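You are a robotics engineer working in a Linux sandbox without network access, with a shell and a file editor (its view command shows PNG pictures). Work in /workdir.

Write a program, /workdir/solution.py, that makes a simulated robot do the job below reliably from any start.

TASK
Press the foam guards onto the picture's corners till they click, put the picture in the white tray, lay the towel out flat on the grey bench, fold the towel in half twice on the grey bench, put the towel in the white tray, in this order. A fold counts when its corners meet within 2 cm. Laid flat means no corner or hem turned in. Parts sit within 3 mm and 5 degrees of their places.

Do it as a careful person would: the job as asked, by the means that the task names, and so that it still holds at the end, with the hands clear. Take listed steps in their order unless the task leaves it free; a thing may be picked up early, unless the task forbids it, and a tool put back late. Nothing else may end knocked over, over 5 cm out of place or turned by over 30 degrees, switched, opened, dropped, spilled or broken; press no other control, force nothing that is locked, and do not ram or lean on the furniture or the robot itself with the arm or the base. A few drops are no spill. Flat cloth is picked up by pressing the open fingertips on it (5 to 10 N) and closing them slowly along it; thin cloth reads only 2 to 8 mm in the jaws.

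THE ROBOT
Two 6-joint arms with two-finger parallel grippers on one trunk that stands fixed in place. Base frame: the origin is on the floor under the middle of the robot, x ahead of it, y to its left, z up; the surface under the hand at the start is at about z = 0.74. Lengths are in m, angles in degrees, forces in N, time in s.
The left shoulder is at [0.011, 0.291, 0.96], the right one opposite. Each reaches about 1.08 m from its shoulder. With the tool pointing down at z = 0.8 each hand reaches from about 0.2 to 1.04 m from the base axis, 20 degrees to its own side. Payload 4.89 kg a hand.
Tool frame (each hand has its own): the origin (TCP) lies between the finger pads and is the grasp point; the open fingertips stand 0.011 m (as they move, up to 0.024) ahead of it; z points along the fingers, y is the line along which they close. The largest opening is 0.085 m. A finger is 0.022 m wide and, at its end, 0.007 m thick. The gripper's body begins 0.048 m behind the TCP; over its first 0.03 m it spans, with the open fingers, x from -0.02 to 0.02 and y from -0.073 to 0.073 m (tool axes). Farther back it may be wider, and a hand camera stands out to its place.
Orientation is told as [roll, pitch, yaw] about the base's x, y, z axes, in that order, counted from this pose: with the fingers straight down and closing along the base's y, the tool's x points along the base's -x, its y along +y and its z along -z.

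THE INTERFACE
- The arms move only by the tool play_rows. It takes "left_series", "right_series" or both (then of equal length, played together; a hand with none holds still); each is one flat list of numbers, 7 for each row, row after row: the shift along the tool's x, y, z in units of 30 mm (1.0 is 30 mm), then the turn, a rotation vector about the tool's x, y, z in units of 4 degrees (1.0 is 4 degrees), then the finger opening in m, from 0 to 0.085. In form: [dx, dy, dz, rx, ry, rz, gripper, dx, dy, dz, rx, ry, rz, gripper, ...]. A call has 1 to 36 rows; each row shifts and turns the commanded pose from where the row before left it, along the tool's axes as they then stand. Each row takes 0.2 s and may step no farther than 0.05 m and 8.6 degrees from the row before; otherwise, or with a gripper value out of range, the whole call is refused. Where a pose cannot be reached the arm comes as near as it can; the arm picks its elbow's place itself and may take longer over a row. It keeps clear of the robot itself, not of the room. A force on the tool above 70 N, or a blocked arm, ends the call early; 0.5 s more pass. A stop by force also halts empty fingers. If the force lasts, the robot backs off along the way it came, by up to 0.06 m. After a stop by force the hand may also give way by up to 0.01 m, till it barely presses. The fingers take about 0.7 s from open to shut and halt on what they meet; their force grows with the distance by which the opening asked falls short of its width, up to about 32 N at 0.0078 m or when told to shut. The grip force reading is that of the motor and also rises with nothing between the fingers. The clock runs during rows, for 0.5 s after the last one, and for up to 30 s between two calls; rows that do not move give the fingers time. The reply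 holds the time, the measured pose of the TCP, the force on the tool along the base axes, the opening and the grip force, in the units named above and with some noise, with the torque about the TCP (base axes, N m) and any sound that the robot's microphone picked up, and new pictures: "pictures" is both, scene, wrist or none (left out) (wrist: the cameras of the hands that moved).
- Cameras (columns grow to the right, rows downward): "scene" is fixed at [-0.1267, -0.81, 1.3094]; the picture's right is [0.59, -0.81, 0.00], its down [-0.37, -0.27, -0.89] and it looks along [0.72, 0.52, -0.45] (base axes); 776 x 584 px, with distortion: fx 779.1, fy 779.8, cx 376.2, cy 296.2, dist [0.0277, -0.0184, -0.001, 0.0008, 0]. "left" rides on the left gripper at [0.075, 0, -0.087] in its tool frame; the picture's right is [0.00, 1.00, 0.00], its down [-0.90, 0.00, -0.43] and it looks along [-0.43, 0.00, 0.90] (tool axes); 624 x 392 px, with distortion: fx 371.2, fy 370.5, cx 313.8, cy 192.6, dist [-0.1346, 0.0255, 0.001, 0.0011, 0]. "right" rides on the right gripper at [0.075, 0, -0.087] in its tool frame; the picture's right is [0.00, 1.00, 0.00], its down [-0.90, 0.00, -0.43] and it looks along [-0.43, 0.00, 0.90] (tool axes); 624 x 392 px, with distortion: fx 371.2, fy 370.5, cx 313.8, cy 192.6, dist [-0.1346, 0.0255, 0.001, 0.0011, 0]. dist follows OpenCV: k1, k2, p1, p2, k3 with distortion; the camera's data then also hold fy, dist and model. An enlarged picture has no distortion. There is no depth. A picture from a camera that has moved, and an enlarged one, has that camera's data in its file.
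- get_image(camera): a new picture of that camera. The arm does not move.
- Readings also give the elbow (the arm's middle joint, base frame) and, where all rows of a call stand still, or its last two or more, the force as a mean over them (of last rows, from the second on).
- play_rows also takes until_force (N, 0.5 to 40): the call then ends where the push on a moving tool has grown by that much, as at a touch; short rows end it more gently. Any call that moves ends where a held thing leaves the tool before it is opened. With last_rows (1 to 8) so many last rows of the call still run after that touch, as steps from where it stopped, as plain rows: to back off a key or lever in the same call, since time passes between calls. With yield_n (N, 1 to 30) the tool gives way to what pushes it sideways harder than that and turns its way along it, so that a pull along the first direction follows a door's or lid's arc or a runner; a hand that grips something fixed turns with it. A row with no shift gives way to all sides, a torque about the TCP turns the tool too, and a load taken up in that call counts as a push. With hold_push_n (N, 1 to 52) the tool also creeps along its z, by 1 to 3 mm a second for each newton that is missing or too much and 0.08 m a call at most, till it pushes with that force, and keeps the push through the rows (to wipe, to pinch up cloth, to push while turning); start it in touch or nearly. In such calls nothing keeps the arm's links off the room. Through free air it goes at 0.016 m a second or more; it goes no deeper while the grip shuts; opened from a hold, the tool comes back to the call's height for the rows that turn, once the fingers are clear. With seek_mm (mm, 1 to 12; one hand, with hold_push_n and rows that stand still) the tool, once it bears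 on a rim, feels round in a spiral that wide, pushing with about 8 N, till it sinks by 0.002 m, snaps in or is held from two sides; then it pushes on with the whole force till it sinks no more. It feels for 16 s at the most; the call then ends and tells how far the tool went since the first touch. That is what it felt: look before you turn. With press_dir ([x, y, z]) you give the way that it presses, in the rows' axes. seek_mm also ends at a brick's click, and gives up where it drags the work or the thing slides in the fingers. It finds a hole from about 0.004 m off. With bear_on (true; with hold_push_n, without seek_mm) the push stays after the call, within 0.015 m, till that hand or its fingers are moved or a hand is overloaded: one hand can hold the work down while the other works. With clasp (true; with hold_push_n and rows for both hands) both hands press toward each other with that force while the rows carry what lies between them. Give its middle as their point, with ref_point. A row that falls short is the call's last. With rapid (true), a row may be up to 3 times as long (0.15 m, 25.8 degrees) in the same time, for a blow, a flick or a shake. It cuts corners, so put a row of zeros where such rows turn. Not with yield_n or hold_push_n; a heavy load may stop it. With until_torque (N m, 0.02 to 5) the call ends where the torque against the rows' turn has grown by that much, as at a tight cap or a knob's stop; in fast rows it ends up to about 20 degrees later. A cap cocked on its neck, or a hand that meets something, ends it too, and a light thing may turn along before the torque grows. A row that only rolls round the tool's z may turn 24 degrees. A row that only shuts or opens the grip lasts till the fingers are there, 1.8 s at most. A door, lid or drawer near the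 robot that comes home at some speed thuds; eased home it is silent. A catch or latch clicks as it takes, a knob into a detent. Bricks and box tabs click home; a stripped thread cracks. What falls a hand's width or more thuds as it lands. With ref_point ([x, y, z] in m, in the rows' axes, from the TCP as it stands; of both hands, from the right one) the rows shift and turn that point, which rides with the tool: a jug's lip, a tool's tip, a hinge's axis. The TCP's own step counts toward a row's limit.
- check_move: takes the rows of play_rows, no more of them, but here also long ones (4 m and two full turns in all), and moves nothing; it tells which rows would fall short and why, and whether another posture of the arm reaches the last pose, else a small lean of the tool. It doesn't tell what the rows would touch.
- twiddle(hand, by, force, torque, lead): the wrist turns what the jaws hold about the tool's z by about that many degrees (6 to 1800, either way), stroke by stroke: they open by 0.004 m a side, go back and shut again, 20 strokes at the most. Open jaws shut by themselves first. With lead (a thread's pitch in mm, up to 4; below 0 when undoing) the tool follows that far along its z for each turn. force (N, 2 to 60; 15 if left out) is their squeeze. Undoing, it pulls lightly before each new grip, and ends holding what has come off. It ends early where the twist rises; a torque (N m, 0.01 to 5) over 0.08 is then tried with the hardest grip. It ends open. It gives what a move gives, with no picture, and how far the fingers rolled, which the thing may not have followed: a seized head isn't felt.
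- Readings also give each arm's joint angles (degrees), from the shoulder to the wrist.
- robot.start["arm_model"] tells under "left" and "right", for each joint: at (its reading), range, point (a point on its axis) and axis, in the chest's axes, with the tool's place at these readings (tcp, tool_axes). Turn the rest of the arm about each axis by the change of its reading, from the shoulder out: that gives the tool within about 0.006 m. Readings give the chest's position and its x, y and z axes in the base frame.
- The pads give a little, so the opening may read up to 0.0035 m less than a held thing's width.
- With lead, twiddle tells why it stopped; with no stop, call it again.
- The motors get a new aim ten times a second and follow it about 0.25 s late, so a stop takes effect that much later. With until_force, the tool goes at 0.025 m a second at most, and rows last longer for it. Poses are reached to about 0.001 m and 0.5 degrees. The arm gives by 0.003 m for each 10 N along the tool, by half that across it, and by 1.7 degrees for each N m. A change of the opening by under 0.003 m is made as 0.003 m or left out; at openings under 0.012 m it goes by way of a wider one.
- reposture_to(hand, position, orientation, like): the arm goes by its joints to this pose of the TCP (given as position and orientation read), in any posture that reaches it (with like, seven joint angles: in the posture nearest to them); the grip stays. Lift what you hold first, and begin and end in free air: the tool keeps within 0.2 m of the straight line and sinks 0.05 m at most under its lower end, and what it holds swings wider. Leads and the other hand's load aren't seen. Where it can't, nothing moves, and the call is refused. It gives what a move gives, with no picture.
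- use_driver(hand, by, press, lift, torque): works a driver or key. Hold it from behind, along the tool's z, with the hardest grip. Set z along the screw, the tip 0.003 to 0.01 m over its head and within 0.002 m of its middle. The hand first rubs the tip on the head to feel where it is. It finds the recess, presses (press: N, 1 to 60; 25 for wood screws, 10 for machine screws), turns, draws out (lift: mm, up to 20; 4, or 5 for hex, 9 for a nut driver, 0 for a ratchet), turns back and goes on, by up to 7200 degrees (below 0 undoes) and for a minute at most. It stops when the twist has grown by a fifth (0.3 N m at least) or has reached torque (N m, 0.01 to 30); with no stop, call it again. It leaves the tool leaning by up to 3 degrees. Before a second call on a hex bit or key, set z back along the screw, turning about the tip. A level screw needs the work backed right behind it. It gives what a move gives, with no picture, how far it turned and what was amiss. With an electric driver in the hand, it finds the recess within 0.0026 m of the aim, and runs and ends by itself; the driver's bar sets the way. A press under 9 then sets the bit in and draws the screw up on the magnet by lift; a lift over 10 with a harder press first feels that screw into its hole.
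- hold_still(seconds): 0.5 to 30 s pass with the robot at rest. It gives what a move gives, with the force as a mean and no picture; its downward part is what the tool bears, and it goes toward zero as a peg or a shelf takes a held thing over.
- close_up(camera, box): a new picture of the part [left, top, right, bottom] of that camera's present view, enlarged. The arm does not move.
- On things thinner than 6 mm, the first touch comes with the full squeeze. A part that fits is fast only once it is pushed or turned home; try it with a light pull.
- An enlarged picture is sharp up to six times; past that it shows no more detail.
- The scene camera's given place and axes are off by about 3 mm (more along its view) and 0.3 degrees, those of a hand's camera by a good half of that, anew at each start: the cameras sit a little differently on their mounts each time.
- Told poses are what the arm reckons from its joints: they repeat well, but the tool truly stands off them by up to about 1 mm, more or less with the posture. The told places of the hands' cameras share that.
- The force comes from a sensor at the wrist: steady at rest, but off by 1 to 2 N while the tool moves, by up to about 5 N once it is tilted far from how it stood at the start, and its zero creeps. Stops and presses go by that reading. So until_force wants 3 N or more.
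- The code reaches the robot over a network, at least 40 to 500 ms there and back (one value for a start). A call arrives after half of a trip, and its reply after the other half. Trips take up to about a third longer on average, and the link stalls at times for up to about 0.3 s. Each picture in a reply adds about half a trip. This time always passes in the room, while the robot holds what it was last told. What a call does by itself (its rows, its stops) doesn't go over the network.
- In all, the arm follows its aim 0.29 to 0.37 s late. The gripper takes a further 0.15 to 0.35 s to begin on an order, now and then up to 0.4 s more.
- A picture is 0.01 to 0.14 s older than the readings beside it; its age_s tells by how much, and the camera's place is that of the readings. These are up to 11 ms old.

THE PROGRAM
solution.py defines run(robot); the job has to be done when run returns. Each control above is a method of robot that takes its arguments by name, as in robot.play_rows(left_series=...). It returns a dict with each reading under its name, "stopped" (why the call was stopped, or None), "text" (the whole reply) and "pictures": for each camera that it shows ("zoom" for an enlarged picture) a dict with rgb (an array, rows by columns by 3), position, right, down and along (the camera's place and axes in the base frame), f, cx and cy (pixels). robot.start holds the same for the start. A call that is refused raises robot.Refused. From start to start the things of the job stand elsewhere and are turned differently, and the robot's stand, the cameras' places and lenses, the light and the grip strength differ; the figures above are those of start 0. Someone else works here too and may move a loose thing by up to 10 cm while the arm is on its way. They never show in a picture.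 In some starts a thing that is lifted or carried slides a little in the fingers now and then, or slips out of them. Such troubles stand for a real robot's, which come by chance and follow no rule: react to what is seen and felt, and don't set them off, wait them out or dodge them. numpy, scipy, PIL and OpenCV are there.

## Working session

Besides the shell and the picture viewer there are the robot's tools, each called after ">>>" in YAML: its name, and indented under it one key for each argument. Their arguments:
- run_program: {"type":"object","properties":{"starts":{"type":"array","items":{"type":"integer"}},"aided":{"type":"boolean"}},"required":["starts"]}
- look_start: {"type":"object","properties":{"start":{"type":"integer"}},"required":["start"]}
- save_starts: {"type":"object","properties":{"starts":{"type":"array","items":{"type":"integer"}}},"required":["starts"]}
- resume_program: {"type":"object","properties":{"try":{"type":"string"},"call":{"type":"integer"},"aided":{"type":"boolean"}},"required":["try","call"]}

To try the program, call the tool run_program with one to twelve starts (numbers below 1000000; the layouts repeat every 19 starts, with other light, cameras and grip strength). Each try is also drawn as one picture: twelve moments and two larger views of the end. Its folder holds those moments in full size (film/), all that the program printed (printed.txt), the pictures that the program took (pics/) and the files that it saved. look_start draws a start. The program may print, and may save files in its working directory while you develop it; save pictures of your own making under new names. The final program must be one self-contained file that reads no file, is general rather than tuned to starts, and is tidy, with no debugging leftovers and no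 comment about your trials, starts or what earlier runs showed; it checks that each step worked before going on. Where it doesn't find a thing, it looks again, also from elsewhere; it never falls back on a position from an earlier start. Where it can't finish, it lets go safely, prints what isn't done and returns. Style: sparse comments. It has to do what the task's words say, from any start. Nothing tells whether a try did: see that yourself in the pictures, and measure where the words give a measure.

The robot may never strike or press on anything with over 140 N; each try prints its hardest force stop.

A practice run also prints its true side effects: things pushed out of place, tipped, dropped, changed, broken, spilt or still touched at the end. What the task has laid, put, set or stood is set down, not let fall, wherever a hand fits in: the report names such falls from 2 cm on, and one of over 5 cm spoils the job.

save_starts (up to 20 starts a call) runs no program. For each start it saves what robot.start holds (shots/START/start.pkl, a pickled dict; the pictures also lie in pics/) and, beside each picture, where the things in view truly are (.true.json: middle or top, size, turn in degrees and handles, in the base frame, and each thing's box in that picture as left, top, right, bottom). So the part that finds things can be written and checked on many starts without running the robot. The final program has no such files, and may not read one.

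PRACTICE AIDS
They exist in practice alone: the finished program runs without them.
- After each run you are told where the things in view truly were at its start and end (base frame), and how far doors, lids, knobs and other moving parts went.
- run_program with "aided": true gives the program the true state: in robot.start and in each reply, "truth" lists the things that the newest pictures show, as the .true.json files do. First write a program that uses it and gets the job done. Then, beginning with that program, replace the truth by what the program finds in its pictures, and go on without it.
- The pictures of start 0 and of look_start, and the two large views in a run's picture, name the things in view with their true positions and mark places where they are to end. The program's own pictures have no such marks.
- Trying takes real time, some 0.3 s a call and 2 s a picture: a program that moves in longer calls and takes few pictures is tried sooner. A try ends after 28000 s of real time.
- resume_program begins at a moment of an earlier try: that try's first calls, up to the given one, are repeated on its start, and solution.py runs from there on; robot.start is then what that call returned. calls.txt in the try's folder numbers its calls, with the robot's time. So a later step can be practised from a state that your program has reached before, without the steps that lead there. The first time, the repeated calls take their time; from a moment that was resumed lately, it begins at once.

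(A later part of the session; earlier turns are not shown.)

>>> run_program:
  starts: [17,19,21,23,24,25,26,27,31,32,35,37]
  aided: true

```text
start 17: the program ran to its end; ended at 579 s after 171 calls; force stops 0; side effects: none; picture: runs/067_start17/film.png
truly, at the start (base frame, m): corner guard middle [0.446, 0.277, 0.763], turned -109.0 degrees; corner guard middle [0.518, 0.252, 0.763], turned -109.0 degrees; corner guard middle [0.414, 0.183, 0.763], turned -109.0 degrees; corner guard middle [0.486, 0.158, 0.763], turned -109.0 degrees; picture middle [0.623, 0.163, 0.764], turned -109.0 degrees; white tray top [0.389, -0.459, 0.744], turned -99.0 degrees; towel middle [0.48, -0.1, 0.762], its own corners [[0.441, -0.124, 0.743], [0.53, -0.2, 0.743], [0.506, 0.046, 0.744], [0.349, -0.087, 0.743]], 27% lying open; grey bench top [0.62, -0.17, 0.74], turned -90.0 degrees; picture board middle [0.549, 0.189, 0.749], turned -109.0 degrees; white tray middle [0.389, -0.459, 0.767], turned -99.0 degrees
truly, at the end (base frame, m): corner guard middle [0.29, -0.376, 0.763], turned -99.0 degrees; corner guard middle [0.382, -0.39, 0.763], turned 171.0 degrees; corner guard middle [0.269, -0.508, 0.763], turned -9.0 degrees; corner guard middle [0.362, -0.522, 0.763], turned 82.0 degrees; picture middle [0.326, -0.449, 0.754], turned -99.0 degrees; white tray top [0.389, -0.459, 0.744], turned -99.0 degrees; towel middle [0.382, -0.462, 0.771], its own corners [[0.458, -0.563, 0.757], [0.456, -0.554, 0.748], [0.446, -0.549, 0.747], [0.46, -0.549, 0.766]], 24% lying open; grey bench top [0.62, -0.17, 0.74], turned -90.0 degrees; white tray middle [0.389, -0.459, 0.767], turned -99.0 degrees; orange t-shirt middle [0.621, -0.771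, 0.772], its own corners (two of the hem, then the upper outer ends) [[0.536, -0.785, 0.742], [0.613, -0.767, 0.741], [0.669, -0.869, 0.741], [0.564, -0.697, 0.741]], the middle of its top edge [0.711, -0.799, 0.742], 20% lying open

start 19: the program ran to its end; ended at 676 s after 199 calls; force stops 0; side effects: none; picture: runs/067_start19/film.png
truly, at the start (base frame, m): corner guard middle [0.6, 0.221, 0.763], turned -164.0 degrees; corner guard middle [0.622, 0.148, 0.763], turned -164.0 degrees; corner guard middle [0.504, 0.193, 0.763], turned -164.0 degrees; corner guard middle [0.526, 0.12, 0.763], turned -164.0 degrees; picture middle [0.61, 0.011, 0.764], turned -164.0 degrees; towel middle [0.634, -0.219, 0.759], its own corners [[0.586, -0.234, 0.743], [0.639, -0.338, 0.743], [0.727, -0.087, 0.744], [0.532, -0.11, 0.743]], 31% lying open; grey bench top [0.77, -0.22, 0.74], turned -90.0 degrees; picture board middle [0.588, 0.086, 0.749], turned -164.0 degrees; white tray middle [0.565, -0.541, 0.767], turned -94.0 degrees
truly, at the end (base frame, m): corner guard middle [0.545, -0.606, 0.763], turned 87.0 degrees; corner guard middle [0.451, -0.6, 0.763], turned -4.0 degrees; corner guard middle [0.552, -0.473, 0.763], turned 176.0 degrees; corner guard middle [0.459, -0.467, 0.763], turned -93.0 degrees; picture middle [0.502, -0.537, 0.754], turned 87.0 degrees; white tray top [0.565, -0.541, 0.744], turned -94.0 degrees; towel middle [0.556, -0.54, 0.773], its own corners [[0.654, -0.612, 0.748], [0.656, -0.59, 0.75], [0.65, -0.592, 0.747], [0.655, -0.602, 0.759]], 23% lying open; grey bench top [0.77, -0.22, 0.74], turned -90.0 degrees; white tray middle [0.565, -0.541, 0.767], turned -94.0 degrees

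start 21: the program ran to its end; ended at 552 s after 159 calls; force stops 0; side effects: none; picture: runs/067_start21/film.png
truly, at the start (base frame, m): corner guard middle [0.655, 0.18, 0.763], turned 177.0 degrees; corner guard middle [0.651, 0.104, 0.763], turned 177.0 degrees; corner guard middle [0.555, 0.184, 0.763], turned 177.0 degrees; corner guard middle [0.551, 0.108, 0.763], turned 177.0 degrees; picture middle [0.595, -0.022, 0.764], turned 177.0 degrees; white tray top [0.458, -0.547, 0.744], turned -91.0 degrees; towel middle [0.43, -0.212, 0.763], its own corners [[0.392, -0.238, 0.743], [0.492, -0.301, 0.743], [0.443, -0.077, 0.743], [0.293, -0.238, 0.743]], 25% lying open; grey bench top [0.67, -0.27, 0.74], turned -90.0 degrees; picture board middle [0.599, 0.056, 0.749], turned 177.0 degrees; white tray middle [0.458, -0.547, 0.767], turned -91.0 degrees
truly, at the end (base frame, m): corner guard middle [0.441, -0.617, 0.763], turned 88.0 degrees; corner guard middle [0.347, -0.615, 0.763], turned -1.0 degrees; corner guard middle [0.444, -0.484, 0.763], turned 179.0 degrees; corner guard middle [0.351, -0.481, 0.763], turned -91.0 degrees; picture middle [0.396, -0.549, 0.754], turned 89.0 degrees; white tray top [0.458, -0.547, 0.744], turned -91.0 degrees; towel middle [0.455, -0.552, 0.772], its own corners [[0.551, -0.61, 0.756], [0.548, -0.614, 0.751], [0.545, -0.632, 0.747], [0.56, -0.599, 0.755]], 23% lying open; grey bench top [0.67, -0.27, 0.74], turned -90.0 degrees; white tray middle [0.458, -0.547, 0.767], turned -91.0 degrees

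start 23: the program ran to its end; ended at 751 s after 215 calls; force stops 0; side effects: none; picture: runs/067_start23/film.png
truly, at the start (base frame, m): corner guard middle [0.615, 0.127, 0.763], turned 158.0 degrees; corner guard middle [0.587, 0.057, 0.763], turned 158.0 degrees; corner guard middle [0.522, 0.165, 0.763], turned 158.0 degrees; corner guard middle [0.494, 0.094, 0.763], turned 158.0 degrees; picture middle [0.493, -0.043, 0.764], turned 158.0 degrees; white tray top [0.463, -0.509, 0.744], turned -82.0 degrees; towel middle [0.474, -0.196, 0.767], its own corners [[0.445, -0.234, 0.743], [0.557, -0.266, 0.743], [0.457, -0.049, 0.764], [0.359, -0.257, 0.743]], 26% lying open; grey bench top [0.67, -0.27, 0.74], turned -90.0 degrees; picture board middle [0.522, 0.029, 0.749], turned 158.0 degrees; white tray middle [0.463, -0.509, 0.767], turned -82.0 degrees
truly, at the end (base frame, m): corner guard middle [0.453, -0.579, 0.763], turned 98.0 degrees; corner guard middle [0.361, -0.592, 0.763], turned 8.0 degrees; corner guard middle [0.435, -0.447, 0.763], turned -172.0 degrees; corner guard middle [0.343, -0.459, 0.763], turned -81.0 degrees; picture middle [0.398, -0.519, 0.754], turned 98.0 degrees; white tray top [0.463, -0.509, 0.744], turned -82.0 degrees; towel middle [0.452, -0.512, 0.771], its own corners [[0.558, -0.571, 0.749], [0.547, -0.585, 0.75], [0.539, -0.585, 0.747], [0.56, -0.552, 0.755]], 25% lying open; grey bench top [0.67, -0.27, 0.74], turned -90.0 degrees; white tray middle [0.463, -0.509, 0.767], turned -82.0 degrees
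A guard does not seem to sit on its corner.

start 24: the program ran to its end; ended at 751 s after 218 calls; force stops 0; side effects: none; picture: runs/067_start24/film.png
truly, at the start (base frame, m): corner guard middle [0.463, 0.211, 0.763], turned -170.0 degrees; corner guard middle [0.476, 0.136, 0.763], turned -170.0 degrees; corner guard middle [0.365, 0.193, 0.763], turned -170.0 degrees; corner guard middle [0.378, 0.118, 0.763], turned -170.0 degrees; picture middle [0.45, 0.001, 0.764], turned -170.0 degrees; towel middle [0.518, -0.137, 0.764], its own corners [[0.483, -0.169, 0.743], [0.591, -0.216, 0.743], [0.51, 0.013, 0.776], [0.382, -0.175, 0.743]], 26% lying open; grey bench top [0.67, -0.17, 0.74], turned -90.0 degrees; white tray middle [0.474, -0.424, 0.767], turned -111.0 degrees; picture board middle [0.436, 0.078, 0.749], turned -170.0 degrees
truly, at the end (base frame, m): corner guard middle [0.44, -0.477, 0.763], turned 69.0 degrees; corner guard middle [0.353, -0.443, 0.763], turned -22.0 degrees; corner guard middle [0.489, -0.352, 0.763], turned 159.0 degrees; corner guard middle [0.402, -0.318, 0.763], turned -112.0 degrees; picture middle [0.421, -0.398, 0.754], turned 69.0 degrees; towel middle [0.466, -0.417, 0.772], its own corners [[0.504, -0.512, 0.754], [0.521, -0.523, 0.749], [0.535, -0.517, 0.747], [0.515, -0.517, 0.749]], 25% lying open; grey bench top [0.67, -0.17, 0.74], turned -90.0 degrees; white tray middle [0.474, -0.424, 0.767], turned -111.0 degrees

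start 25: the program ran to its end; ended at 609 s after 167 calls; force stops 0; side effects: none; picture: runs/067_start25/film.png
truly, at the start (base frame, m): corner guard middle [0.568, 0.107, 0.763], turned -18.0 degrees; corner guard middle [0.591, 0.18, 0.763], turned -18.0 degrees; corner guard middle [0.663, 0.077, 0.763], turned -18.0 degrees; corner guard middle [0.687, 0.149, 0.763], turned -18.0 degrees; picture middle [0.678, 0.286, 0.764], turned -18.0 degrees; white tray top [0.483, -0.477, 0.744], turned -90.0 degrees; towel middle [0.454, -0.053, 0.762], its own corners [[0.417, -0.078, 0.743], [0.511, -0.146, 0.743], [0.489, 0.087, 0.743], [0.315, -0.033, 0.743]], 26% lying open; grey bench top [0.72, -0.12, 0.74], turned -90.0 degrees; picture board middle [0.654, 0.212, 0.749], turned -18.0 degrees; white tray middle [0.483, -0.477, 0.767], turned -90.0 degrees
truly, at the end (base frame, m): corner guard middle [0.466, -0.543, 0.763], turned 90.0 degrees; corner guard middle [0.373, -0.544, 0.763], turned 1.0 degrees; corner guard middle [0.465, -0.41, 0.763], turned -179.0 degrees; corner guard middle [0.372, -0.411, 0.763], turned -89.0 degrees; picture middle [0.419, -0.477, 0.754], turned 90.0 degrees; white tray top [0.483, -0.477, 0.744], turned -90.0 degrees; towel middle [0.475, -0.479, 0.772], its own corners [[0.577, -0.55, 0.765], [0.574, -0.541, 0.751], [0.561, -0.538, 0.747], [0.581, -0.529, 0.767]], 23% lying open; grey bench top [0.72, -0.12, 0.74], turned -90.0 degrees; white tray middle [0.483, -0.477, 0.767], turned -90.0 degrees

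start 26: the program ran to its end; ended at 516 s after 156 calls; force stops 0; side effects: none; picture: runs/067_start26/film.png
truly, at the start (base frame, m): corner guard middle [0.521, 0.194, 0.763], turned -106.0 degrees; corner guard middle [0.595, 0.174, 0.763], turned -106.0 degrees; corner guard middle [0.494, 0.098, 0.763], turned -106.0 degrees; corner guard middle [0.567, 0.077, 0.763], turned -106.0 degrees; picture middle [0.704, 0.091, 0.764], turned -106.0 degrees; white tray top [0.545, -0.604, 0.744], turned -88.0 degrees; towel middle [0.658, -0.221, 0.759], its own corners [[0.612, -0.236, 0.743], [0.668, -0.339, 0.743], [0.76, -0.087, 0.743], [0.531, -0.131, 0.744]], 32% lying open; grey bench top [0.77, -0.27, 0.74], turned -90.0 degrees; picture board middle [0.629, 0.112, 0.749], turned -106.0 degrees; white tray middle [0.545, -0.604, 0.767], turned -88.0 degrees
truly, at the end (base frame, m): corner guard middle [0.529, -0.674, 0.763], turned 91.0 degrees; corner guard middle [0.436, -0.676, 0.763], turned 1.0 degrees; corner guard middle [0.526, -0.54, 0.763], turned -179.0 degrees; corner guard middle [0.432, -0.543, 0.763], turned -88.0 degrees; picture middle [0.481, -0.608, 0.754], turned 91.0 degrees; white tray top [0.545, -0.604, 0.744], turned -88.0 degrees; towel middle [0.542, -0.612, 0.77], its own corners [[0.635, -0.69, 0.759], [0.637, -0.684, 0.752], [0.636, -0.675, 0.747], [0.64, -0.673, 0.763]], 24% lying open; grey bench top [0.77, -0.27, 0.74], turned -90.0 degrees; white tray middle [0.545, -0.604, 0.767], turned -88.0 degrees

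start 27: the program ran to its end; ended at 531 s after 166 calls; force stops 0; side effects: none; picture: runs/067_start27/film.png
truly, at the start (base frame, m): corner guard middle [0.711, 0.086, 0.763], turned 131.0 degrees; corner guard middle [0.654, 0.036, 0.763], turned 131.0 degrees; corner guard middle [0.646, 0.162, 0.763], turned 131.0 degrees; corner guard middle [0.588, 0.112, 0.763], turned 131.0 degrees; picture middle [0.525, -0.01, 0.764], turned 131.0 degrees; white tray top [0.509, -0.529, 0.744], turned -103.0 degrees; towel middle [0.598, -0.197, 0.761], its own corners [[0.548, -0.203, 0.743], [0.6, -0.307, 0.743], [0.689, -0.072, 0.744], [0.486, -0.114, 0.769]], 27% lying open; grey bench top [0.72, -0.27, 0.74], turned -90.0 degrees; picture board middle [0.584, 0.041, 0.749], turned 131.0 degrees; white tray middle [0.509, -0.529, 0.767], turned -103.0 degrees
truly, at the end (base frame, m): corner guard middle [0.476, -0.589, 0.763], turned 77.0 degrees; corner guard middle [0.385, -0.568, 0.763], turned -13.0 degrees; corner guard middle [0.505, -0.459, 0.763], turned 167.0 degrees; corner guard middle [0.414, -0.438, 0.763], turned -102.0 degrees; picture middle [0.445, -0.513, 0.754], turned 77.0 degrees; white tray top [0.509, -0.529, 0.744], turned -103.0 degrees; towel middle [0.494, -0.531, 0.772], its own corners [[0.577, -0.616, 0.756], [0.578, -0.624, 0.747], [0.557, -0.623, 0.747], [0.585, -0.594, 0.761]], 23% lying open; grey bench top [0.72, -0.27, 0.74], turned -90.0 degrees; white tray middle [0.509, -0.529, 0.767], turned -103.0 degrees

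start 31: the program ran to its end; ended at 329 s after 110 calls; force stops 0; side effects: picture frame was dropped, not set down; picture: runs/067_start31/film.png
truly, at the start (base frame, m): corner guard middle [0.459, 0.083, 0.763], turned -92.0 degrees; corner guard middle [0.535, 0.08, 0.763], turned -92.0 degrees; corner guard middle [0.456, -0.017, 0.763], turned -92.0 degrees; corner guard middle [0.532, -0.02, 0.763], turned -92.0 degrees; picture middle [0.661, 0.027, 0.764], turned -92.0 degrees; white tray top [0.453, -0.557, 0.744], turned -85.0 degrees; towel middle [0.501, -0.225, 0.76], its own corners [[0.439, -0.261, 0.743], [0.547, -0.334, 0.743], [0.541, -0.101, 0.744], [0.355, -0.209, 0.745]], 31% lying open; grey bench top [0.67, -0.32, 0.74], turned -90.0 degrees; picture board middle [0.583, 0.029, 0.749], turned -92.0 degrees; white tray middle [0.453, -0.557, 0.767], turned -85.0 degrees
truly, at the end (base frame, m): corner guard middle [0.59, -0.014, 0.786], turned -111.0 degrees; corner guard middle [0.678, -0.048, 0.781], turned 159.0 degrees; corner guard middle [0.542, -0.137, 0.767], turned -21.0 degrees; corner guard middle [0.63, -0.171, 0.762], turned 68.0 degrees; picture middle [0.61, -0.091, 0.765], turned -111.0 degrees; white tray top [0.453, -0.557, 0.744], turned -85.0 degrees; towel middle [0.501, -0.229, 0.76], its own corners [[0.439, -0.261, 0.743], [0.547, -0.334, 0.743], [0.554, -0.136, 0.743], [0.355, -0.209, 0.745]], 28% lying open; grey bench top [0.67, -0.32, 0.74], turned -90.0 degrees; white tray middle [0.453, -0.557, 0.767], turned -85.0 degrees
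FAIL the picture is not in the tray

start 32: the program ran to its end; ended at 524 s after 155 calls; force stops 0; side effects: none; picture: runs/067_start32/film.png
truly, at the start (base frame, m): corner guard middle [0.661, -0.162, 0.763], turned 41.0 degrees; corner guard middle [0.612, -0.104, 0.763], turned 41.0 degrees; corner guard middle [0.737, -0.097, 0.763], turned 41.0 degrees; corner guard middle [0.688, -0.039, 0.763], turned 41.0 degrees; picture middle [0.566, 0.026, 0.764], turned 41.0 degrees; white tray top [0.476, -0.569, 0.744], turned -107.0 degrees; towel middle [0.45, -0.219, 0.762], its own corners [[0.413, -0.249, 0.743], [0.517, -0.299, 0.743], [0.439, -0.072, 0.744], [0.314, -0.239, 0.743]], 27% lying open; grey bench top [0.67, -0.32, 0.74], turned -90.0 degrees; white tray middle [0.476, -0.569, 0.767], turned -107.0 degrees; picture board middle [0.617, -0.034, 0.749], turned 41.0 degrees
truly, at the end (base frame, m): corner guard middle [0.438, -0.629, 0.763], turned 73.0 degrees; corner guard middle [0.349, -0.601, 0.763], turned -18.0 degrees; corner guard middle [0.478, -0.501, 0.763], turned 162.0 degrees; corner guard middle [0.389, -0.474, 0.763], turned -107.0 degrees; picture middle [0.414, -0.551, 0.754], turned 73.0 degrees; white tray top [0.476, -0.569, 0.744], turned -107.0 degrees; towel middle [0.468, -0.565, 0.77], its own corners [[0.516, -0.675, 0.759], [0.516, -0.676, 0.751], [0.524, -0.668, 0.747], [0.528, -0.658, 0.766]], 24% lying open; grey bench top [0.67, -0.32, 0.74], turned -90.0 degrees; white tray middle [0.476, -0.569, 0.767], turned -107.0 degrees

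start 35: the program ran to its end; ended at 537 s after 166 calls; force stops 0; side effects: none; picture: runs/067_start35/film.png
truly, at the start (base frame, m): corner guard middle [0.379, -0.089, 0.763], turned -4.0 degrees; corner guard middle [0.384, -0.013, 0.763], turned -4.0 degrees; corner guard middle [0.479, -0.095, 0.763], turned -4.0 degrees; corner guard middle [0.484, -0.02, 0.763], turned -4.0 degrees; picture middle [0.442, 0.111, 0.764], turned -4.0 degrees; towel middle [0.503, -0.222, 0.76], its own corners [[0.477, -0.264, 0.743], [0.588, -0.299, 0.744], [0.503, -0.093, 0.783], [0.355, -0.272, 0.743]], 30% lying open; grey bench top [0.67, -0.27, 0.74], turned -90.0 degrees; picture board middle [0.437, 0.033, 0.749], turned -4.0 degrees; white tray middle [0.478, -0.543, 0.767], turned -68.0 degrees
truly, at the end (base frame, m): corner guard middle [0.485, -0.613, 0.763], turned 111.0 degrees; corner guard middle [0.398, -0.649, 0.763], turned 23.0 degrees; corner guard middle [0.435, -0.49, 0.763], turned -158.0 degrees; corner guard middle [0.348, -0.525, 0.763], turned -68.0 degrees; picture middle [0.417, -0.569, 0.754], turned 112.0 degrees; towel middle [0.447, -0.551, 0.781], its own corners [[0.582, -0.587, 0.76], [0.576, -0.574, 0.748], [0.578, -0.563, 0.747], [0.397, -0.502, 0.766]], 26% lying open; grey bench top [0.67, -0.27, 0.74], turned -90.0 degrees; white tray middle [0.478, -0.543, 0.767], turned -68.0 degrees

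start 37: the program ran to its end; ended at 535 s after 160 calls; force stops 1, the hardest at 70 N; side effects: none; picture: runs/067_start37/film.png
truly, at the start (base frame, m): corner guard middle [0.636, 0.098, 0.763], turned 104.0 degrees; corner guard middle [0.562, 0.081, 0.763], turned 104.0 degrees; corner guard middle [0.612, 0.196, 0.763], turned 104.0 degrees; corner guard middle [0.538, 0.178, 0.763], turned 104.0 degrees; picture middle [0.426, 0.099, 0.764], turned 104.0 degrees; towel middle [0.421, -0.141, 0.761], its own corners [[0.386, -0.165, 0.743], [0.475, -0.241, 0.743], [0.456, -0.01, 0.743], [0.281, -0.102, 0.743]], 26% lying open; grey bench top [0.67, -0.22, 0.74], turned -90.0 degrees; white tray middle [0.473, -0.54, 0.767], turned -87.0 degrees; picture board middle [0.502, 0.117, 0.749], turned 104.0 degrees; orange t-shirt middle [0.671, -0.82, 0.772], its own corners (two of the hem, then the upper outer ends) [[0.586, -0.835, 0.742], [0.663, -0.817, 0.741], [0.719, -0.919, 0.741], [0.614, -0.746, 0.741]], the middle of its top edge [0.761, -0.848, 0.742], 20% lying open
truly, at the end (base frame, m): corner guard middle [0.462, -0.608, 0.763], turned 92.0 degrees; corner guard middle [0.368, -0.612, 0.763], turned 3.0 degrees; corner guard middle [0.456, -0.474, 0.763], turned -178.0 degrees; corner guard middle [0.362, -0.478, 0.763], turned -88.0 degrees; picture middle [0.412, -0.543, 0.754], turned 93.0 degrees; towel middle [0.466, -0.544, 0.771], its own corners [[0.564, -0.618, 0.756], [0.56, -0.61, 0.751], [0.555, -0.608, 0.747], [0.565, -0.605, 0.761]], 24% lying open; grey bench top [0.67, -0.22, 0.74], turned -90.0 degrees; white tray middle [0.473, -0.541, 0.767], turned -87.0 degrees
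```

```bash
cd /workdir; python3 /tmp/fo.py 067; grep -h -E "FAIL|CRASH" runs/067_*/log.txt; for d in runs/067_*; do echo $d $(grep -c ' edge ' $d/log.txt) drapes $(grep -c ' guard ' $d/log.txt) picks $(grep -c ' seek ' $d/log.txt) seeks; done
```

```text
067_start17    g6.4,7.1 id21 F1 L  1   2 R -6   8 z15 17 | g8.4,7.6 F2 (  1   4) (  2  12) ( 12   1) S15 | g12.0 d (-11  -1) (-16  -0) (-26  -3) S18
067_start19    g6.4,6.4 id21 F1 L  2   1 R -0   9 z20 18 | g10.4,7.5 F2 (  1   3) (  6  18) ( 10   9) S19 | g16.5 d ( -7  -5) (-12   1) (-15   0) S22
067_start21    g7.3,7.3 id21 F1 L  3 -10 R  2  12 z15 16 | g6.8,7.5 F2 ( -1  -8) ( -1 -15) ( -4 -21) S22 | g15.1 d ( -2 -10) ( -4  -7) (-11 -12) S36
067_start23    g3.6,6.7 id21 F1 L  6   1 R -1  10 z10 13 | g6.0,4.8 F2 (  6   1) ( -4  -6) ( -1 -19) S21 | g12.7 d (-14   0) (-17  -5) (-25 -11) S39
067_start24    g4.0,4.4 id30 F1 L 20  -1 R  7  12 z14 18 | g8.8,6.0 F2 ( 20   0) ( -2   3) ( -7  -6) S28 | g12.0 d ( -8  -1) ( -6   0) (-11  -2) S31
067_start25    g4.4,4.4 id21 F1 L  2   0 R  2  11 z17 18 | g8.0,9.2 F2 (  3   2) (  9   6) ( 10  -7) S13 | g11.5 d (-16   1) (-25   6) (-30  -2) S22
067_start26    g7.0,6.7 id21 F1 L  2   0 R  3  10 z15 20 | g9.6,7.0 F2 (  2   1) ( 10   6) ( 12  -8) S14 | g14.1 d ( -3   8) ( -8   9) (-16   6) S18
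067_start27    g6.5,6.7 id21 F1 L  3  -0 R  2   9 z15 18 | g6.5,6.5 F2 (  2   1) ( 12  -5) ( 14 -17) S22 | g14.0 d (-23  -5) (-30  -6) (-35 -18) S40
067_start31   
067_start32    g4.5,4.5 id21 F1 L  8   5 R  4  12 z11 18 | g8.5,6.0 F2 (  9   6) ( 17  14) ( 16  -2) S22 | g10.5 d ( -3   4) (-12  -5) (-17  -9) S22
067_start35    g5.9,8.1 id21 F1 L  3  -1 R -4  16 z16 19 | g10.4,12.6 F2 (  2   0) (  4   1) (122 -163) S204 | g15.2 d (  4   9) (  1  23) ( 23  39) S204
067_start37    g4.6,4.6 id21 F1 L  3   5 R  0   6 z15 16 | g9.1,6.6 F2 (  2   5) (  1  11) (  2   3) S11 | g13.3 d ( -7  -3) (-10  -1) (-12  -5) S13
mean [  5.   0.   1.  10.   4.   1.   5.   4.  17. -21.] sd [ 5.  4.  4.  3.  6.  4.  6.  9. 34. 46.]
 304.1 FAIL the picture is not in the tray
runs/067_start17 3 drapes 5 picks 4 seeks
runs/067_start19 6 drapes 5 picks 2 seeks
runs/067_start21 3 drapes 4 picks 4 seeks
runs/067_start23 6 drapes 4 picks 5 seeks
runs/067_start24 7 drapes 4 picks 3 seeks
runs/067_start25 3 drapes 4 picks 2 seeks
runs/067_start26 1 drapes 6 picks 4 seeks
runs/067_start27 2 drapes 5 picks 3 seeks
runs/067_start31 0 drapes 4 picks 4 seeks
runs/067_start32 2 drapes 4 picks 2 seeks
runs/067_start35 3 drapes 4 picks 1 seeks
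runs/067_start37 2 drapes 5 picks 4 seeks
```

```bash
cd /workdir; cut -c1-260 runs/067_start31/log.txt | tail -28; echo; grep -B6 -A5 -E "70|force" runs/067_start37/log.txt | grep -B5 -A5 -i "above\|over 70\|stopped.*force" | cut -c1-260 | head -30
```

```text
 117.7  grip 0.0308 15.9 [-0.3  0.4  0.5] inhand [-2, 1, 0] over 0.6
 122.1  over 1 0.0472 agree 0.75 0.75 over 0.6 inhand [-2, 0, -1] (0.8 -0.6 0.4) seat [0, -1] [0, -1]
 125.1  in 3.2 [1.2 0.3 0. ] ('true', [-1, 0], 9)
 143.1   ! 45 the left tool went since the first touch: [-0.0045, 0.004, -0.0006]
 143.1  seek 9.1 [ -1.8 -10.1   8.3] ('true', [0, 1], 3)
 150.3   ! 49 heard: snap
 150.3  press -0.7 True [-7.2  2.7 35.7]
 155.0 frame (0.5 -0.4 -1.0) loose 1
 159.8 guard [0.77, 0.37, 0.15] (1.2 -2.1 0.1)
 166.2  grip 0.0312 14.7 [ 0.  -0.7  3.2] inhand [-1, 0, 3] over 2.2
 172.7  over 0 0.0472 agree 0.62 0.89 over 2.2 inhand [1, 0, 3] (-1.6 -0.1 -0.6) seat [-1, -1] [-1, 0]
 175.6  in 0.4 [-0.8  0.2  2.2] ('true', [1, -1], 10)
 179.0   ! 59 the left tool went since the first touch: [0.0004, 0.0007, -0.0087] | stopped in row 3 (left hand): it sank and bears again, or is held from two sides; the commanded pose is now the measured one
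 179.0  seek 9.4 [-1.  -0.5  2.1] ('true', [1, -1], 1)
 186.6   ! 63 heard: snap
 186.6  press -0.7 True [-7.6  6.  35.6]
 191.6 bar agree 0.77 (0.8 -1.0 0.8)
 210.9 pulled [0.    0.195 0.   ] lane 0.400 -0.094 (-1.1 -1.9 -0.4) (0.4 -1.2 -0.1)
 224.1 bar agree 0.77 (-0.3 -2.0 -0.5)
 231.6   ! 79 heard: thud | stopped in row 9 (right hand): the held thing left the tool; the commanded pose is now the measured one
 231.6 carried 0.0 [0.1 0.  0.7] [{'centre': [0.611, 0.102, 0.765], 'yaw': -111.0, 'tilt': 9, 'foot_top_z': [0.74, 0.791]}]
 253.3 boxed (-0.8 5.5 2.9) [{'centre': [0.611, 0.102, 0.765], 'yaw': -111.0, 'tilt': 9, 'foot_top_z': [0.74, 0.791]}]
 266.8 bar agree 0.61 (-1.2 -1.9 1.1)
 283.4 bar agree 0.62 (-1.1 -2.1 1.3)
 300.3 bar agree 0.61 (-1.1 -2.1 1.2)
 304.1 FAIL the picture is not in the tray
 308.7 restore [-193.   -6.] -1.5 (-1.0 -2.9 -0.3)
 324.6 restore [ 1. -5.] -0.7 (-2.0 -2.7 -0.1)

  60.2  seek 9.1 [-0.1 -0.1  1.9] ('true', [1, -1], 3)
  68.6   ! 21 heard: snap
  68.6  press -1.7 True [-5.5  5.6 36.2]
  71.6 frame (1.3 0.1 -0.5) loose 3
  75.0 guard [0.79, 0.34, 0.15] (0.1 0.9 -0.4)
  80.3   ! 27 stopped in row 5 (left hand): the force on the tool passed its limit at 70 N (the readings are from after the stop); the commanded pose is now the measured one
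  80.3  grip 0.0339 8.0 [ 1.   0.2 -0.8] inhand [-1, -1, 1] over 1.9
  84.2 frame (0.9 -0.1 -0.5) loose 3
  87.6 guard [0.67, 0.35, 0.23] (-0.0 1.3 -0.1)
  94.8  grip 0.0311 15.1 [ 1.3 -0.1  2.7] inhand [-1, 0, 1] over 0.9
  99.2  over 3 0.0469 agree 0.69 0.82 over 0.9 inhand [-2, -1, 2] (2.6 1.1 0.9) seat [0, 0] [2, 1]
```

View /workdir/runs/067_start31/film.png

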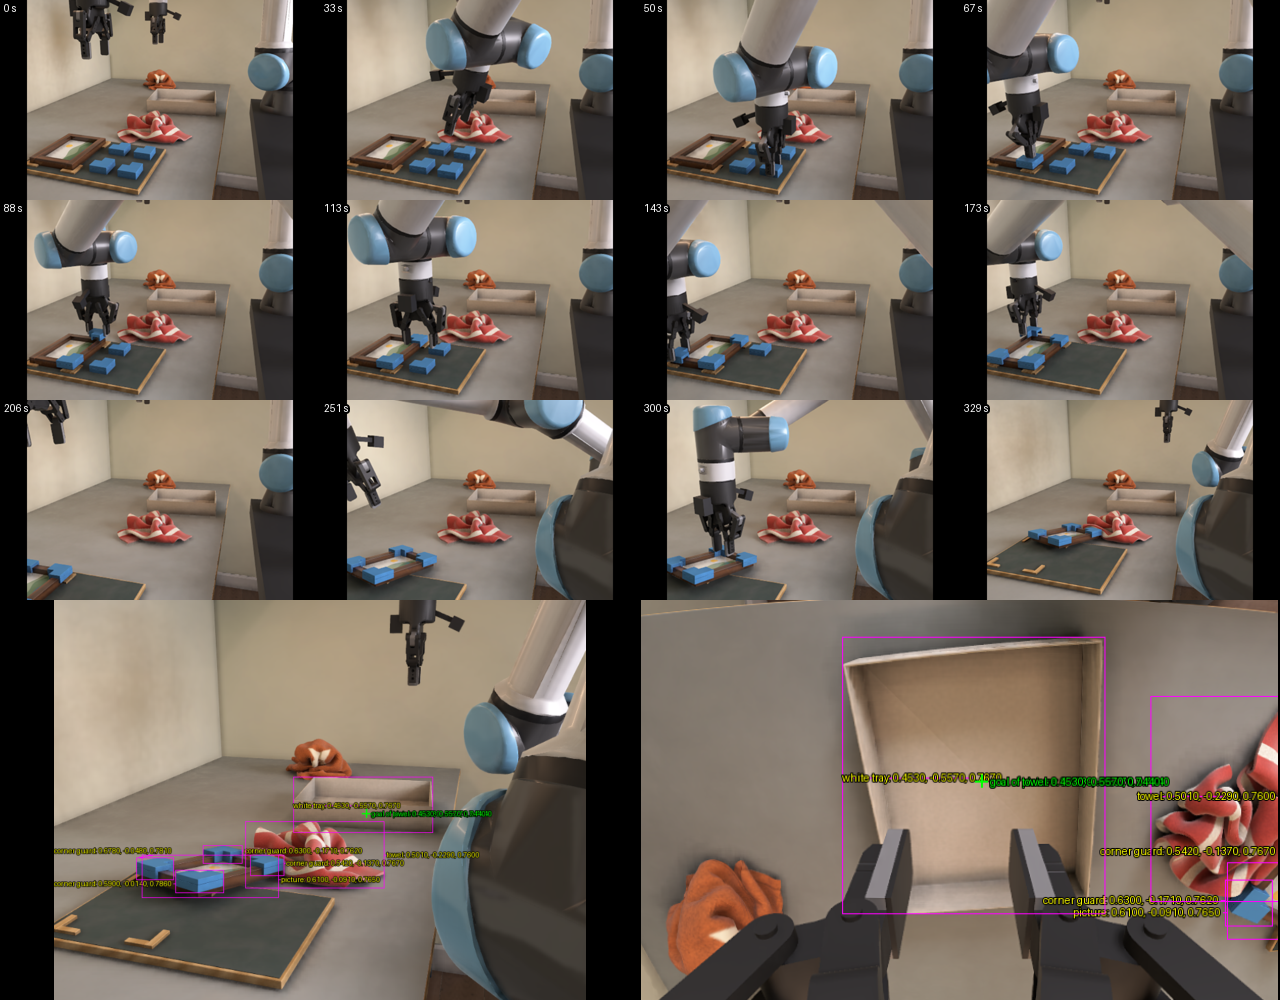

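```bash
cd /workdir; grep -l "left the tool" runs/*/log.txt | tr '\n' ' '; echo; grep -h "left the tool" runs/0[4-6]*/log.txt | cut -c1-140 | tail; sed -n '86,96p' runs/067_start31/calls.txt | cut -c1-200; grep -h "carried.*centre" runs/067*/log.txt | cut -c1-170; grep -h -E " (grip|over|guard) " runs/067_start{26,19,27}/log.txt | cut -c1-150
```

```text
runs/006_start199/log.txt runs/006_start85/log.txt runs/008_start28/log.txt runs/008_start47/log.txt runs/009_start104/log.txt runs/010_start104/log.txt runs/010_start123/log.txt runs/010_start142/log.txt runs/010_start28/log.txt runs/010_start47/log.txt runs/010_start66/log.txt runs/010_start85/log.txt runs/011_start66/log.txt runs/013_start123/log.txt runs/013_start161/log.txt runs/013_start180/log.txt runs/013_start28/log.txt runs/013_start85/log.txt runs/013_start9/log.txt runs/020_start9/log.txt runs/021_start9/log.txt runs/024_start0/log.txt runs/024_start9/log.txt runs/025_start9/log.txt runs/028_start12/log.txt runs/028_start2/log.txt runs/029_start11/log.txt runs/029_start13/log.txt runs/029_start14/log.txt runs/029_start15/log.txt runs/029_start2/log.txt runs/029_start4/log.txt runs/029_start5/log.txt runs/030_start13/log.txt runs/046_start0/log.txt runs/046_start1/log.txt runs/046_start6/log.txt runs/059_start16/log.txt runs/060_start1/log.txt runs/060_start10/log.txt runs/060_start11/log.txt runs/060_start12/log.txt runs/060_start13/log.txt runs/067_start17/log.txt runs/067_start19/log.txt runs/067_start21/log.txt runs/067_start23/log.txt runs/067_start24/log.txt runs/067_start31/log.txt runs/067_start35/log.txt 
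 381.8   ! 117 stopped in row 1 (right hand): the held thing left the tool; the commanded pose is now the measured one
 327.9   ! 109 stopped in row 7 (right hand): the held thing left the tool; the commanded pose is now the measured one
 482.6   ! 146 stopped in row 1 (left hand): the held thing left the tool; the commanded pose is now the measured one
 350.7   ! 109 stopped in row 1 (right hand): the held thing left the tool; the commanded pose is now the measured one
 455.4   ! 134 stopped in row 4 (left hand): the held thing left the tool; the commanded pose is now the measured one
 456.7   ! 135 stopped in row 1 (right hand): the held thing left the tool; the commanded pose is now the measured one
 331.7   ! 105 stopped in row 13 (right hand): the held thing left the tool; the commanded pose is now the measured one
 231.6   ! 79 heard: thud | stopped in row 9 (right hand): the held thing left the tool; the commanded pose is now the measured one
 383.0   ! 124 stopped in row 4 (left hand): the held thing left the tool; the commanded pose is now the measured one
 384.0   ! 125 stopped in row 1 (right hand): the held thing left the tool; the commanded pose is now the measured one
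86 258.4 s play_rows
87 264.0 s play_rows
88 266.8 s play_rows
89 268.1 s play_rows
90 269.3 s play_rows
91 270.6 s play_rows
92 275.2 s play_rows
93 280.7 s play_rows
94 283.4 s play_rows
95 284.7 s play_rows
96 285.9 s play_rows
 265.4 carried 0.0181 [ 0.   0.7 -2.4] [{'centre': [0.354, -0.452, 0.846], 'yaw': -99.0, 'tilt': 1, 'foot_top_z': [0.834, 0.857]}]
 218.7 carried 0.018 [ 0.1 -0.6 -2. ] [{'centre': [0.539, -0.541, 0.846], 'yaw': 87.0, 'tilt': 1, 'foot_top_z': [0.835, 0.858]}]
 236.4 carried 0.0179 [-0.2  0.6 -2.3] [{'centre': [0.426, -0.55, 0.846], 'yaw': 89.0, 'tilt': 1, 'foot_top_z': [0.835, 0.857]}]
 300.8 carried 0.018 [-0.2  0.6 -2.6] [{'centre': [0.431, -0.515, 0.84], 'yaw': 98.0, 'tilt': 3, 'foot_top_z': [0.826, 0.854]}]
 261.3 carried 0.018 [ 0.3 -0.2 -1.8] [{'centre': [0.451, -0.41, 0.85], 'yaw': 69.0, 'tilt': 0, 'foot_top_z': [0.839, 0.861]}]
 276.2 carried 0.0181 [ 0.5  0.4 -2.6] [{'centre': [0.457, -0.478, 0.841], 'yaw': 91.0, 'tilt': 4, 'foot_top_z': [0.826, 0.856]}]
 276.2 carried 0.0179 [ 1.5  0.7 -3.1] [{'centre': [0.512, -0.607, 0.852], 'yaw': 91.0, 'tilt': 0, 'foot_top_z': [0.841, 0.862]}]
 272.4 carried 0.018 [-0.2  0.  -2.8] [{'centre': [0.477, -0.522, 0.848], 'yaw': 77.0, 'tilt': 1, 'foot_top_z': [0.837, 0.859]}]
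 231.6 carried 0.0 [0.1 0.  0.7] [{'centre': [0.611, 0.102, 0.765], 'yaw': -111.0, 'tilt': 9, 'foot_top_z': [0.74, 0.791]}]
 224.9 carried 0.018 [-0.1 -0.2 -2.9] [{'centre': [0.445, -0.561, 0.851], 'yaw': 73.0, 'tilt': 0, 'foot_top_z': [0.84, 0.862]}]
 244.6 carried 0.0181 [ 0.5 -0.1 -2.7] [{'centre': [0.447, -0.557, 0.852], 'yaw': 112.0, 'tilt': 0, 'foot_top_z': [0.841, 0.863]}]
 243.9 carried 0.0178 [ 0.1 -0.4 -3.4] [{'centre': [0.441, -0.542, 0.844], 'yaw': 93.0, 'tilt': 1, 'foot_top_z': [0.832, 0.855]}]
  47.9 guard [0.6, 0.35, 0.16] (-0.2 -2.3 0.4)
  53.1  grip 0.0317 14.3 [-0.9  1.   2.7] inhand [-2, 0, 1] over 0.6
  56.3  over 2 0.0474 agree 0.67 0.74 over 0.6 inhand [-2, 0, 1] (-1.2 -3.4 0.5) seat [1, -1] [-2, -4]
  79.7 guard [0.63, 0.35, 0.17] (1.8 -3.3 -0.5)
  84.7  grip 0.0269 0.0 [0.  0.4 0.1] inhand [-4, 68, 0] over 0.1
  91.7 guard [0.69, 0.14, 0.13] (-0.9 -2.7 0.4)
  96.5  grip 0.0317 14.5 [-1.4  0.4  2.7] inhand [-3, 1, 1] over 0.7
 103.0  over 0 0.0467 agree 0.68 0.72 over 0.7 inhand [-3, 0, 1] (1.9 2.3 -0.7) seat [-1, 0] [1, 0]
 129.8 guard [0.57, 0.45, 0.04] (0.1 -2.2 -0.2)
 135.4  grip 0.0317 14.2 [-2.2  1.1  3.8] inhand [-3, 1, 0] over -0.2
 140.8  over 1 0.0477 agree 0.75 0.88 over -0.2 inhand [-2, 0, -2] (-0.5 -0.4 -0.1) seat [1, -1] [-1, -1]
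 168.1 guard [0.59, 0.18, 0.01] (-0.9 -2.6 0.3)
 173.2  grip 0.0314 14.2 [-1.  -0.1  0.7] inhand [-3, 0, 1] over 0.2
 186.2 guard [0.72, 0.27, -0.01] (0.0 -3.6 -0.3)
 192.3  grip 0.0317 14.4 [-1.3  0.6  2.5] inhand [-3, 0, 1] over 0.5
 200.1  over 3 0.0477 agree 0.57 0.78 over 0.5 inhand [-2, 0, 4] (2.9 4.1 -0.3) seat [-1, -1] [3, -1]
 203.9  over 3 0.0477 agree 0.69 0.82 over 3.9 inhand [-3, 0, 4] (2.0 1.5 -1.1) seat [-1, -1] [3, -1]
  43.4 guard [0.74, 0.24, 0.07] (-0.8 -1.2 0.1)
  49.8  grip 0.0307 16.0 [ 0.  -0.3  0.9] inhand [-2, 0, -1] over -0.2
  53.7  over 2 0.0476 agree 1.00 0.77 over -0.2 inhand [-2, 0, -2] (0.3 -0.2 0.5) seat [-1, 1] [-2, 0]
  70.4 guard [0.78, 0.35, 0.21] (-1.2 -1.0 0.1)
  77.1  grip 0.0307 17.0 [-0.4  0.   3.7] inhand [-1, 0, 2] over 1.7
  82.2  over 1 0.0476 agree 0.69 0.88 over 1.7 inhand [-2, -1, 2] (-1.0 1.6 0.4) seat [-1, 0] [-1, 1]
 108.8 guard [-0.07, 0.02, 0.17] (-15.3 -6.7 -0.1)
 114.2 guard [0.76, 0.1, 0.03] (-1.0 -0.2 0.1)
 120.7  grip 0.0313 15.2 [-0.4 -0.2  3.4] inhand [0, 0, 2] over 1.2
 127.9  over 0 0.0476 agree 0.69 0.72 over 1.2 inhand [0, 1, 1] (0.6 1.1 -0.5) seat [0, 1] [1, 1]
 149.0 guard [0.7, 0.24, -0.03] (-1.0 -0.5 -0.2)
 155.4  grip 0.0313 15.3 [-0.1 -0.3  3.8] inhand [1, 0, 3] over 2.2
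 159.6  over 3 0.0473 agree 0.69 0.95 over 2.2 inhand [0, 0, 3] (-0.2 -2.1 0.3) seat [0, 0] [1, -1]
  67.6 guard [0.63, 0.29, 0.11] (0.0 -0.6 0.1)
  73.7  grip 0.0315 13.8 [-0.3  0.1  0.1] inhand [2, 0, 0] over 0.7
  77.5  over 0 0.0475 agree 0.93 0.70 over 0.7 inhand [1, 0, -2] (0.8 -1.5 0.8) seat [1, -2] [0, -1]
  93.6 guard [0.65, 0.35, 0.18] (-0.3 -0.6 0.1)
  99.2  grip 0.0312 13.6 [-0.3  0.3  0.6] inhand [0, 1, 0] over 0.6
 103.5  over 3 0.0473 agree 0.65 0.76 over 0.6 inhand [1, 0, 1] (1.4 -1.0 0.6) seat [1, -3] [2, -1]
 132.4 guard [0.11, 0.09, 0.14] (52.1 40.3 0.2)
 141.2 guard [0.66, 0.3, 0.2] (-1.5 -1.9 0.3)
 147.5  grip 0.0315 13.9 [-1.5  1.   3.9] inhand [-2, 0, 1] over 0.2
 154.1  over 2 0.0473 agree 0.56 0.73 over 0.2 inhand [-1, 0, 4] (4.3 1.5 -0.8) seat [2, -1] [2, -2]
 157.6  over 2 0.0475 agree 0.85 0.94 over 4.3 inhand [-1, 0, 4] (1.1 -0.3 -1.5) seat [2, -1] [2, -1]
 194.0 guard [0.68, 0.34, 0.09] (-0.9 -1.3 -0.4)
 199.5  grip 0.0315 14.2 [1.3 1.6 2.1] inhand [0, 1, 0] over 1.0
 203.4  over 1 0.0473 agree 0.85 0.94 over 1.0 inhand [-1, 1, -1] (0.4 -1.0 0.7) seat [1, -2] [-1, -3]
```

```bash
cd /workdir; for s in 17 19 21 23 24 35; do echo == $s; grep -B2 -A1 "left the tool" runs/067_start$s/log.txt | cut -c1-170; done; echo; tail -12 runs/067_start35/log.txt | cut -c1-200
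```

```text
== 17
 360.3 flat? area 0.1189 [ -4. -35. -12.  -2.] [ 3. 30.  1.  4.] [[[-4, 0]], [[17, -28]], [[-2, -2]], [[0, -2]]] open 0.98 top 0.763
 360.3 edge 0.38 True [[418, 71], [387, -169]] [-4, -12] of 9 best 0.38
 381.8   ! 117 stopped in row 1 (right hand): the held thing left the tool; the commanded pose is now the measured one
 381.8 pinch [(0.0041, [-15, 12], 2), (0.0, [-23, -1], 3)]
== 19
 303.7 edge 0.53 False [[828, -11], [590, 46]] [83, 75] of 22 best 0.53
 325.9 pinch [(0.0043, [-7, 15], 3), (0.0064, [10, 9], 2)]
 327.9   ! 109 stopped in row 7 (right hand): the held thing left the tool; the commanded pose is now the measured one
 343.6 taut 0.347 [0.0035, 0.0]
--
 460.4 flat? area 0.1209 [ 109. -124.  118. -120.] [3. 1. 1. 3.] [[[-1, 4]], [[-3, 3]], [[-1, -1]], [[0, -3]]] open 1.00 top 0.752
 460.4 edge 0.28 True [[665, 99], [422, 95]] [-88, -90] of 8 best 0.28
 482.6   ! 146 stopped in row 1 (left hand): the held thing left the tool; the commanded pose is now the measured one
 482.6 pinch [(0.0, [-2, 24], 2), (0.0041, [-8, 16], 3)]
== 21
 332.6 flat? area 0.1075 [-48. -57.  -1.  -4.] [30.  1.  2.  3.] [[[-31, 14]], [[-2, 3]], [[-2, -3]], [[3, -2]]] open 0.88 top 0.774
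 332.6 edge 0.40 False [[723, -284], [754, -42]] [-7, -11] of 9 best 0.40
 350.7   ! 109 stopped in row 1 (right hand): the held thing left the tool; the commanded pose is now the measured one
 350.7 pinch [(0.0044, [16, 10], 1), (0.0, [22, -6], 0)]
== 23
 439.0 flat? area 0.1182 [-55.   2.  -0.  -6.] [4. 1. 1. 1.] [[[-28, -40]], [[-3, 1]], [[-3, -3]], [[5, -2]]] open 0.97 top 0.762
 439.0 edge 0.54 False [[803, -215], [763, 27]] [10, 7] of 9 best 0.54
 455.4   ! 134 stopped in row 4 (left hand): the held thing left the tool; the commanded pose is now the measured one
 456.7   ! 135 stopped in row 1 (right hand): the held thing left the tool; the commanded pose is now the measured one
 456.7 pinch [(0.0041, [12, 13], 1), (0.0, [27, -7], 0)]
== 24
 304.6 edge 1.30 True [[432, -163], [589, -259]] [25, 115] of 15 best 1.30
 328.6 pinch [(0.0056, [-18, 3], 3), (0.0032, [5, -19], 1)]
 331.7   ! 105 stopped in row 13 (right hand): the held thing left the tool; the commanded pose is now the measured one
 343.6 taut 0.347 [0.0056, 0.0]
== 35
 367.9 flat? area 0.1215 [ -5. -18.  -1.   2.] [2. 0. 2. 2.] [[[2, 2]], [[-4, 2]], [[-1, -2]], [[1, -1]]] open 1.00 top 0.747
 367.9 edge 0.20 True [[403, -9], [411, -247]] [5, 6] of 9 best 0.20
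 383.0   ! 124 stopped in row 4 (left hand): the held thing left the tool; the commanded pose is now the measured one
 384.0   ! 125 stopped in row 1 (right hand): the held thing left the tool; the commanded pose is now the measured one
 384.0 pinch [(0.0048, [-15, 5], 2), (0.0, [-25, -15], 3)]

 420.8 FOLD1 [3, -1] [-4, 16] STILL [[0, 0], [0, 0], [0, 0], [0, 0]] seen [[4, -5], [201, -6], [201, 3], [-4, -1]] open 0.51 top 0.768
 432.8 scoop [(0.0104, 0.7441), (0.0126, 0.7449)]
 438.2 held [0.0089, 0.0111] [[[-27, 9, 9], [-30, 17, -15], [88, -147, -7]]]
 447.3 FOLD2 SPREAD 204 REL [[2, 0, 6], [4, 1, 14], [121, -164, 13]] seen [[5, -148], [212, -124], [204, 21], [-2, 1]] c2 [-4, 0] open 0.27 top 0.782
 468.8 scoop [(0.0152, 0.7458)]
 472.6 lifted 0.0155
 483.4 watch (-0.6 2.3 -0.0)
 483.4 carried 0.0118 SPREAD 77 REL [[-3, -3, 5], [-6, 0, 14], [-51, -57, -240]]
 497.4 BOXED 202 SPREAD 204 REL [[6, 9, 1], [5, 24, 13], [145, -125, 19]] c [-86, 57] open 0.26 top 0.827
 500.2 restore [-21. 251.] 1.0 (-1.0 -0.8 -0.4)
 518.0 restore [-23.   1.] 0.2 (-1.1 0.0 0.3)
 530.1 restore [-1. -1.] 0.5 (-0.3 -0.1 0.0)
```

```bash
cd /workdir; cat /tmp/f2.py | head -30; python3 /tmp/f2.py 067
```

```text
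import sys,glob,cv2,json,numpy as np
ims=[]
for d in sorted(glob.glob('/workdir/runs/%s_start*'%sys.argv[1]),key=lambda d:int(d.split('start')[1])):
    fs=[f for f in sorted(glob.glob(d+'/pics/*_right.json')) if (p:=json.load(open(f))['position'])[1]>-0.12 and 1.15<p[2]<1.19]
    im=cv2.imread(fs[-1][:-4]+'png')
    im=cv2.resize(im[20:270,190:440],None,fx=1.5,fy=1.5,interpolation=cv2.INTER_CUBIC)
    cv2.putText(im,d.split('start')[1],(4,22),0,0.8,(0,255,255),2); ims.append(im)
ims+=[ims[0]*0]*(-len(ims)%4)
cv2.imwrite('/workdir/pics/m.png',np.vstack([np.hstack(ims[i:i+4]) for i in range(0,len(ims),4)]))
```

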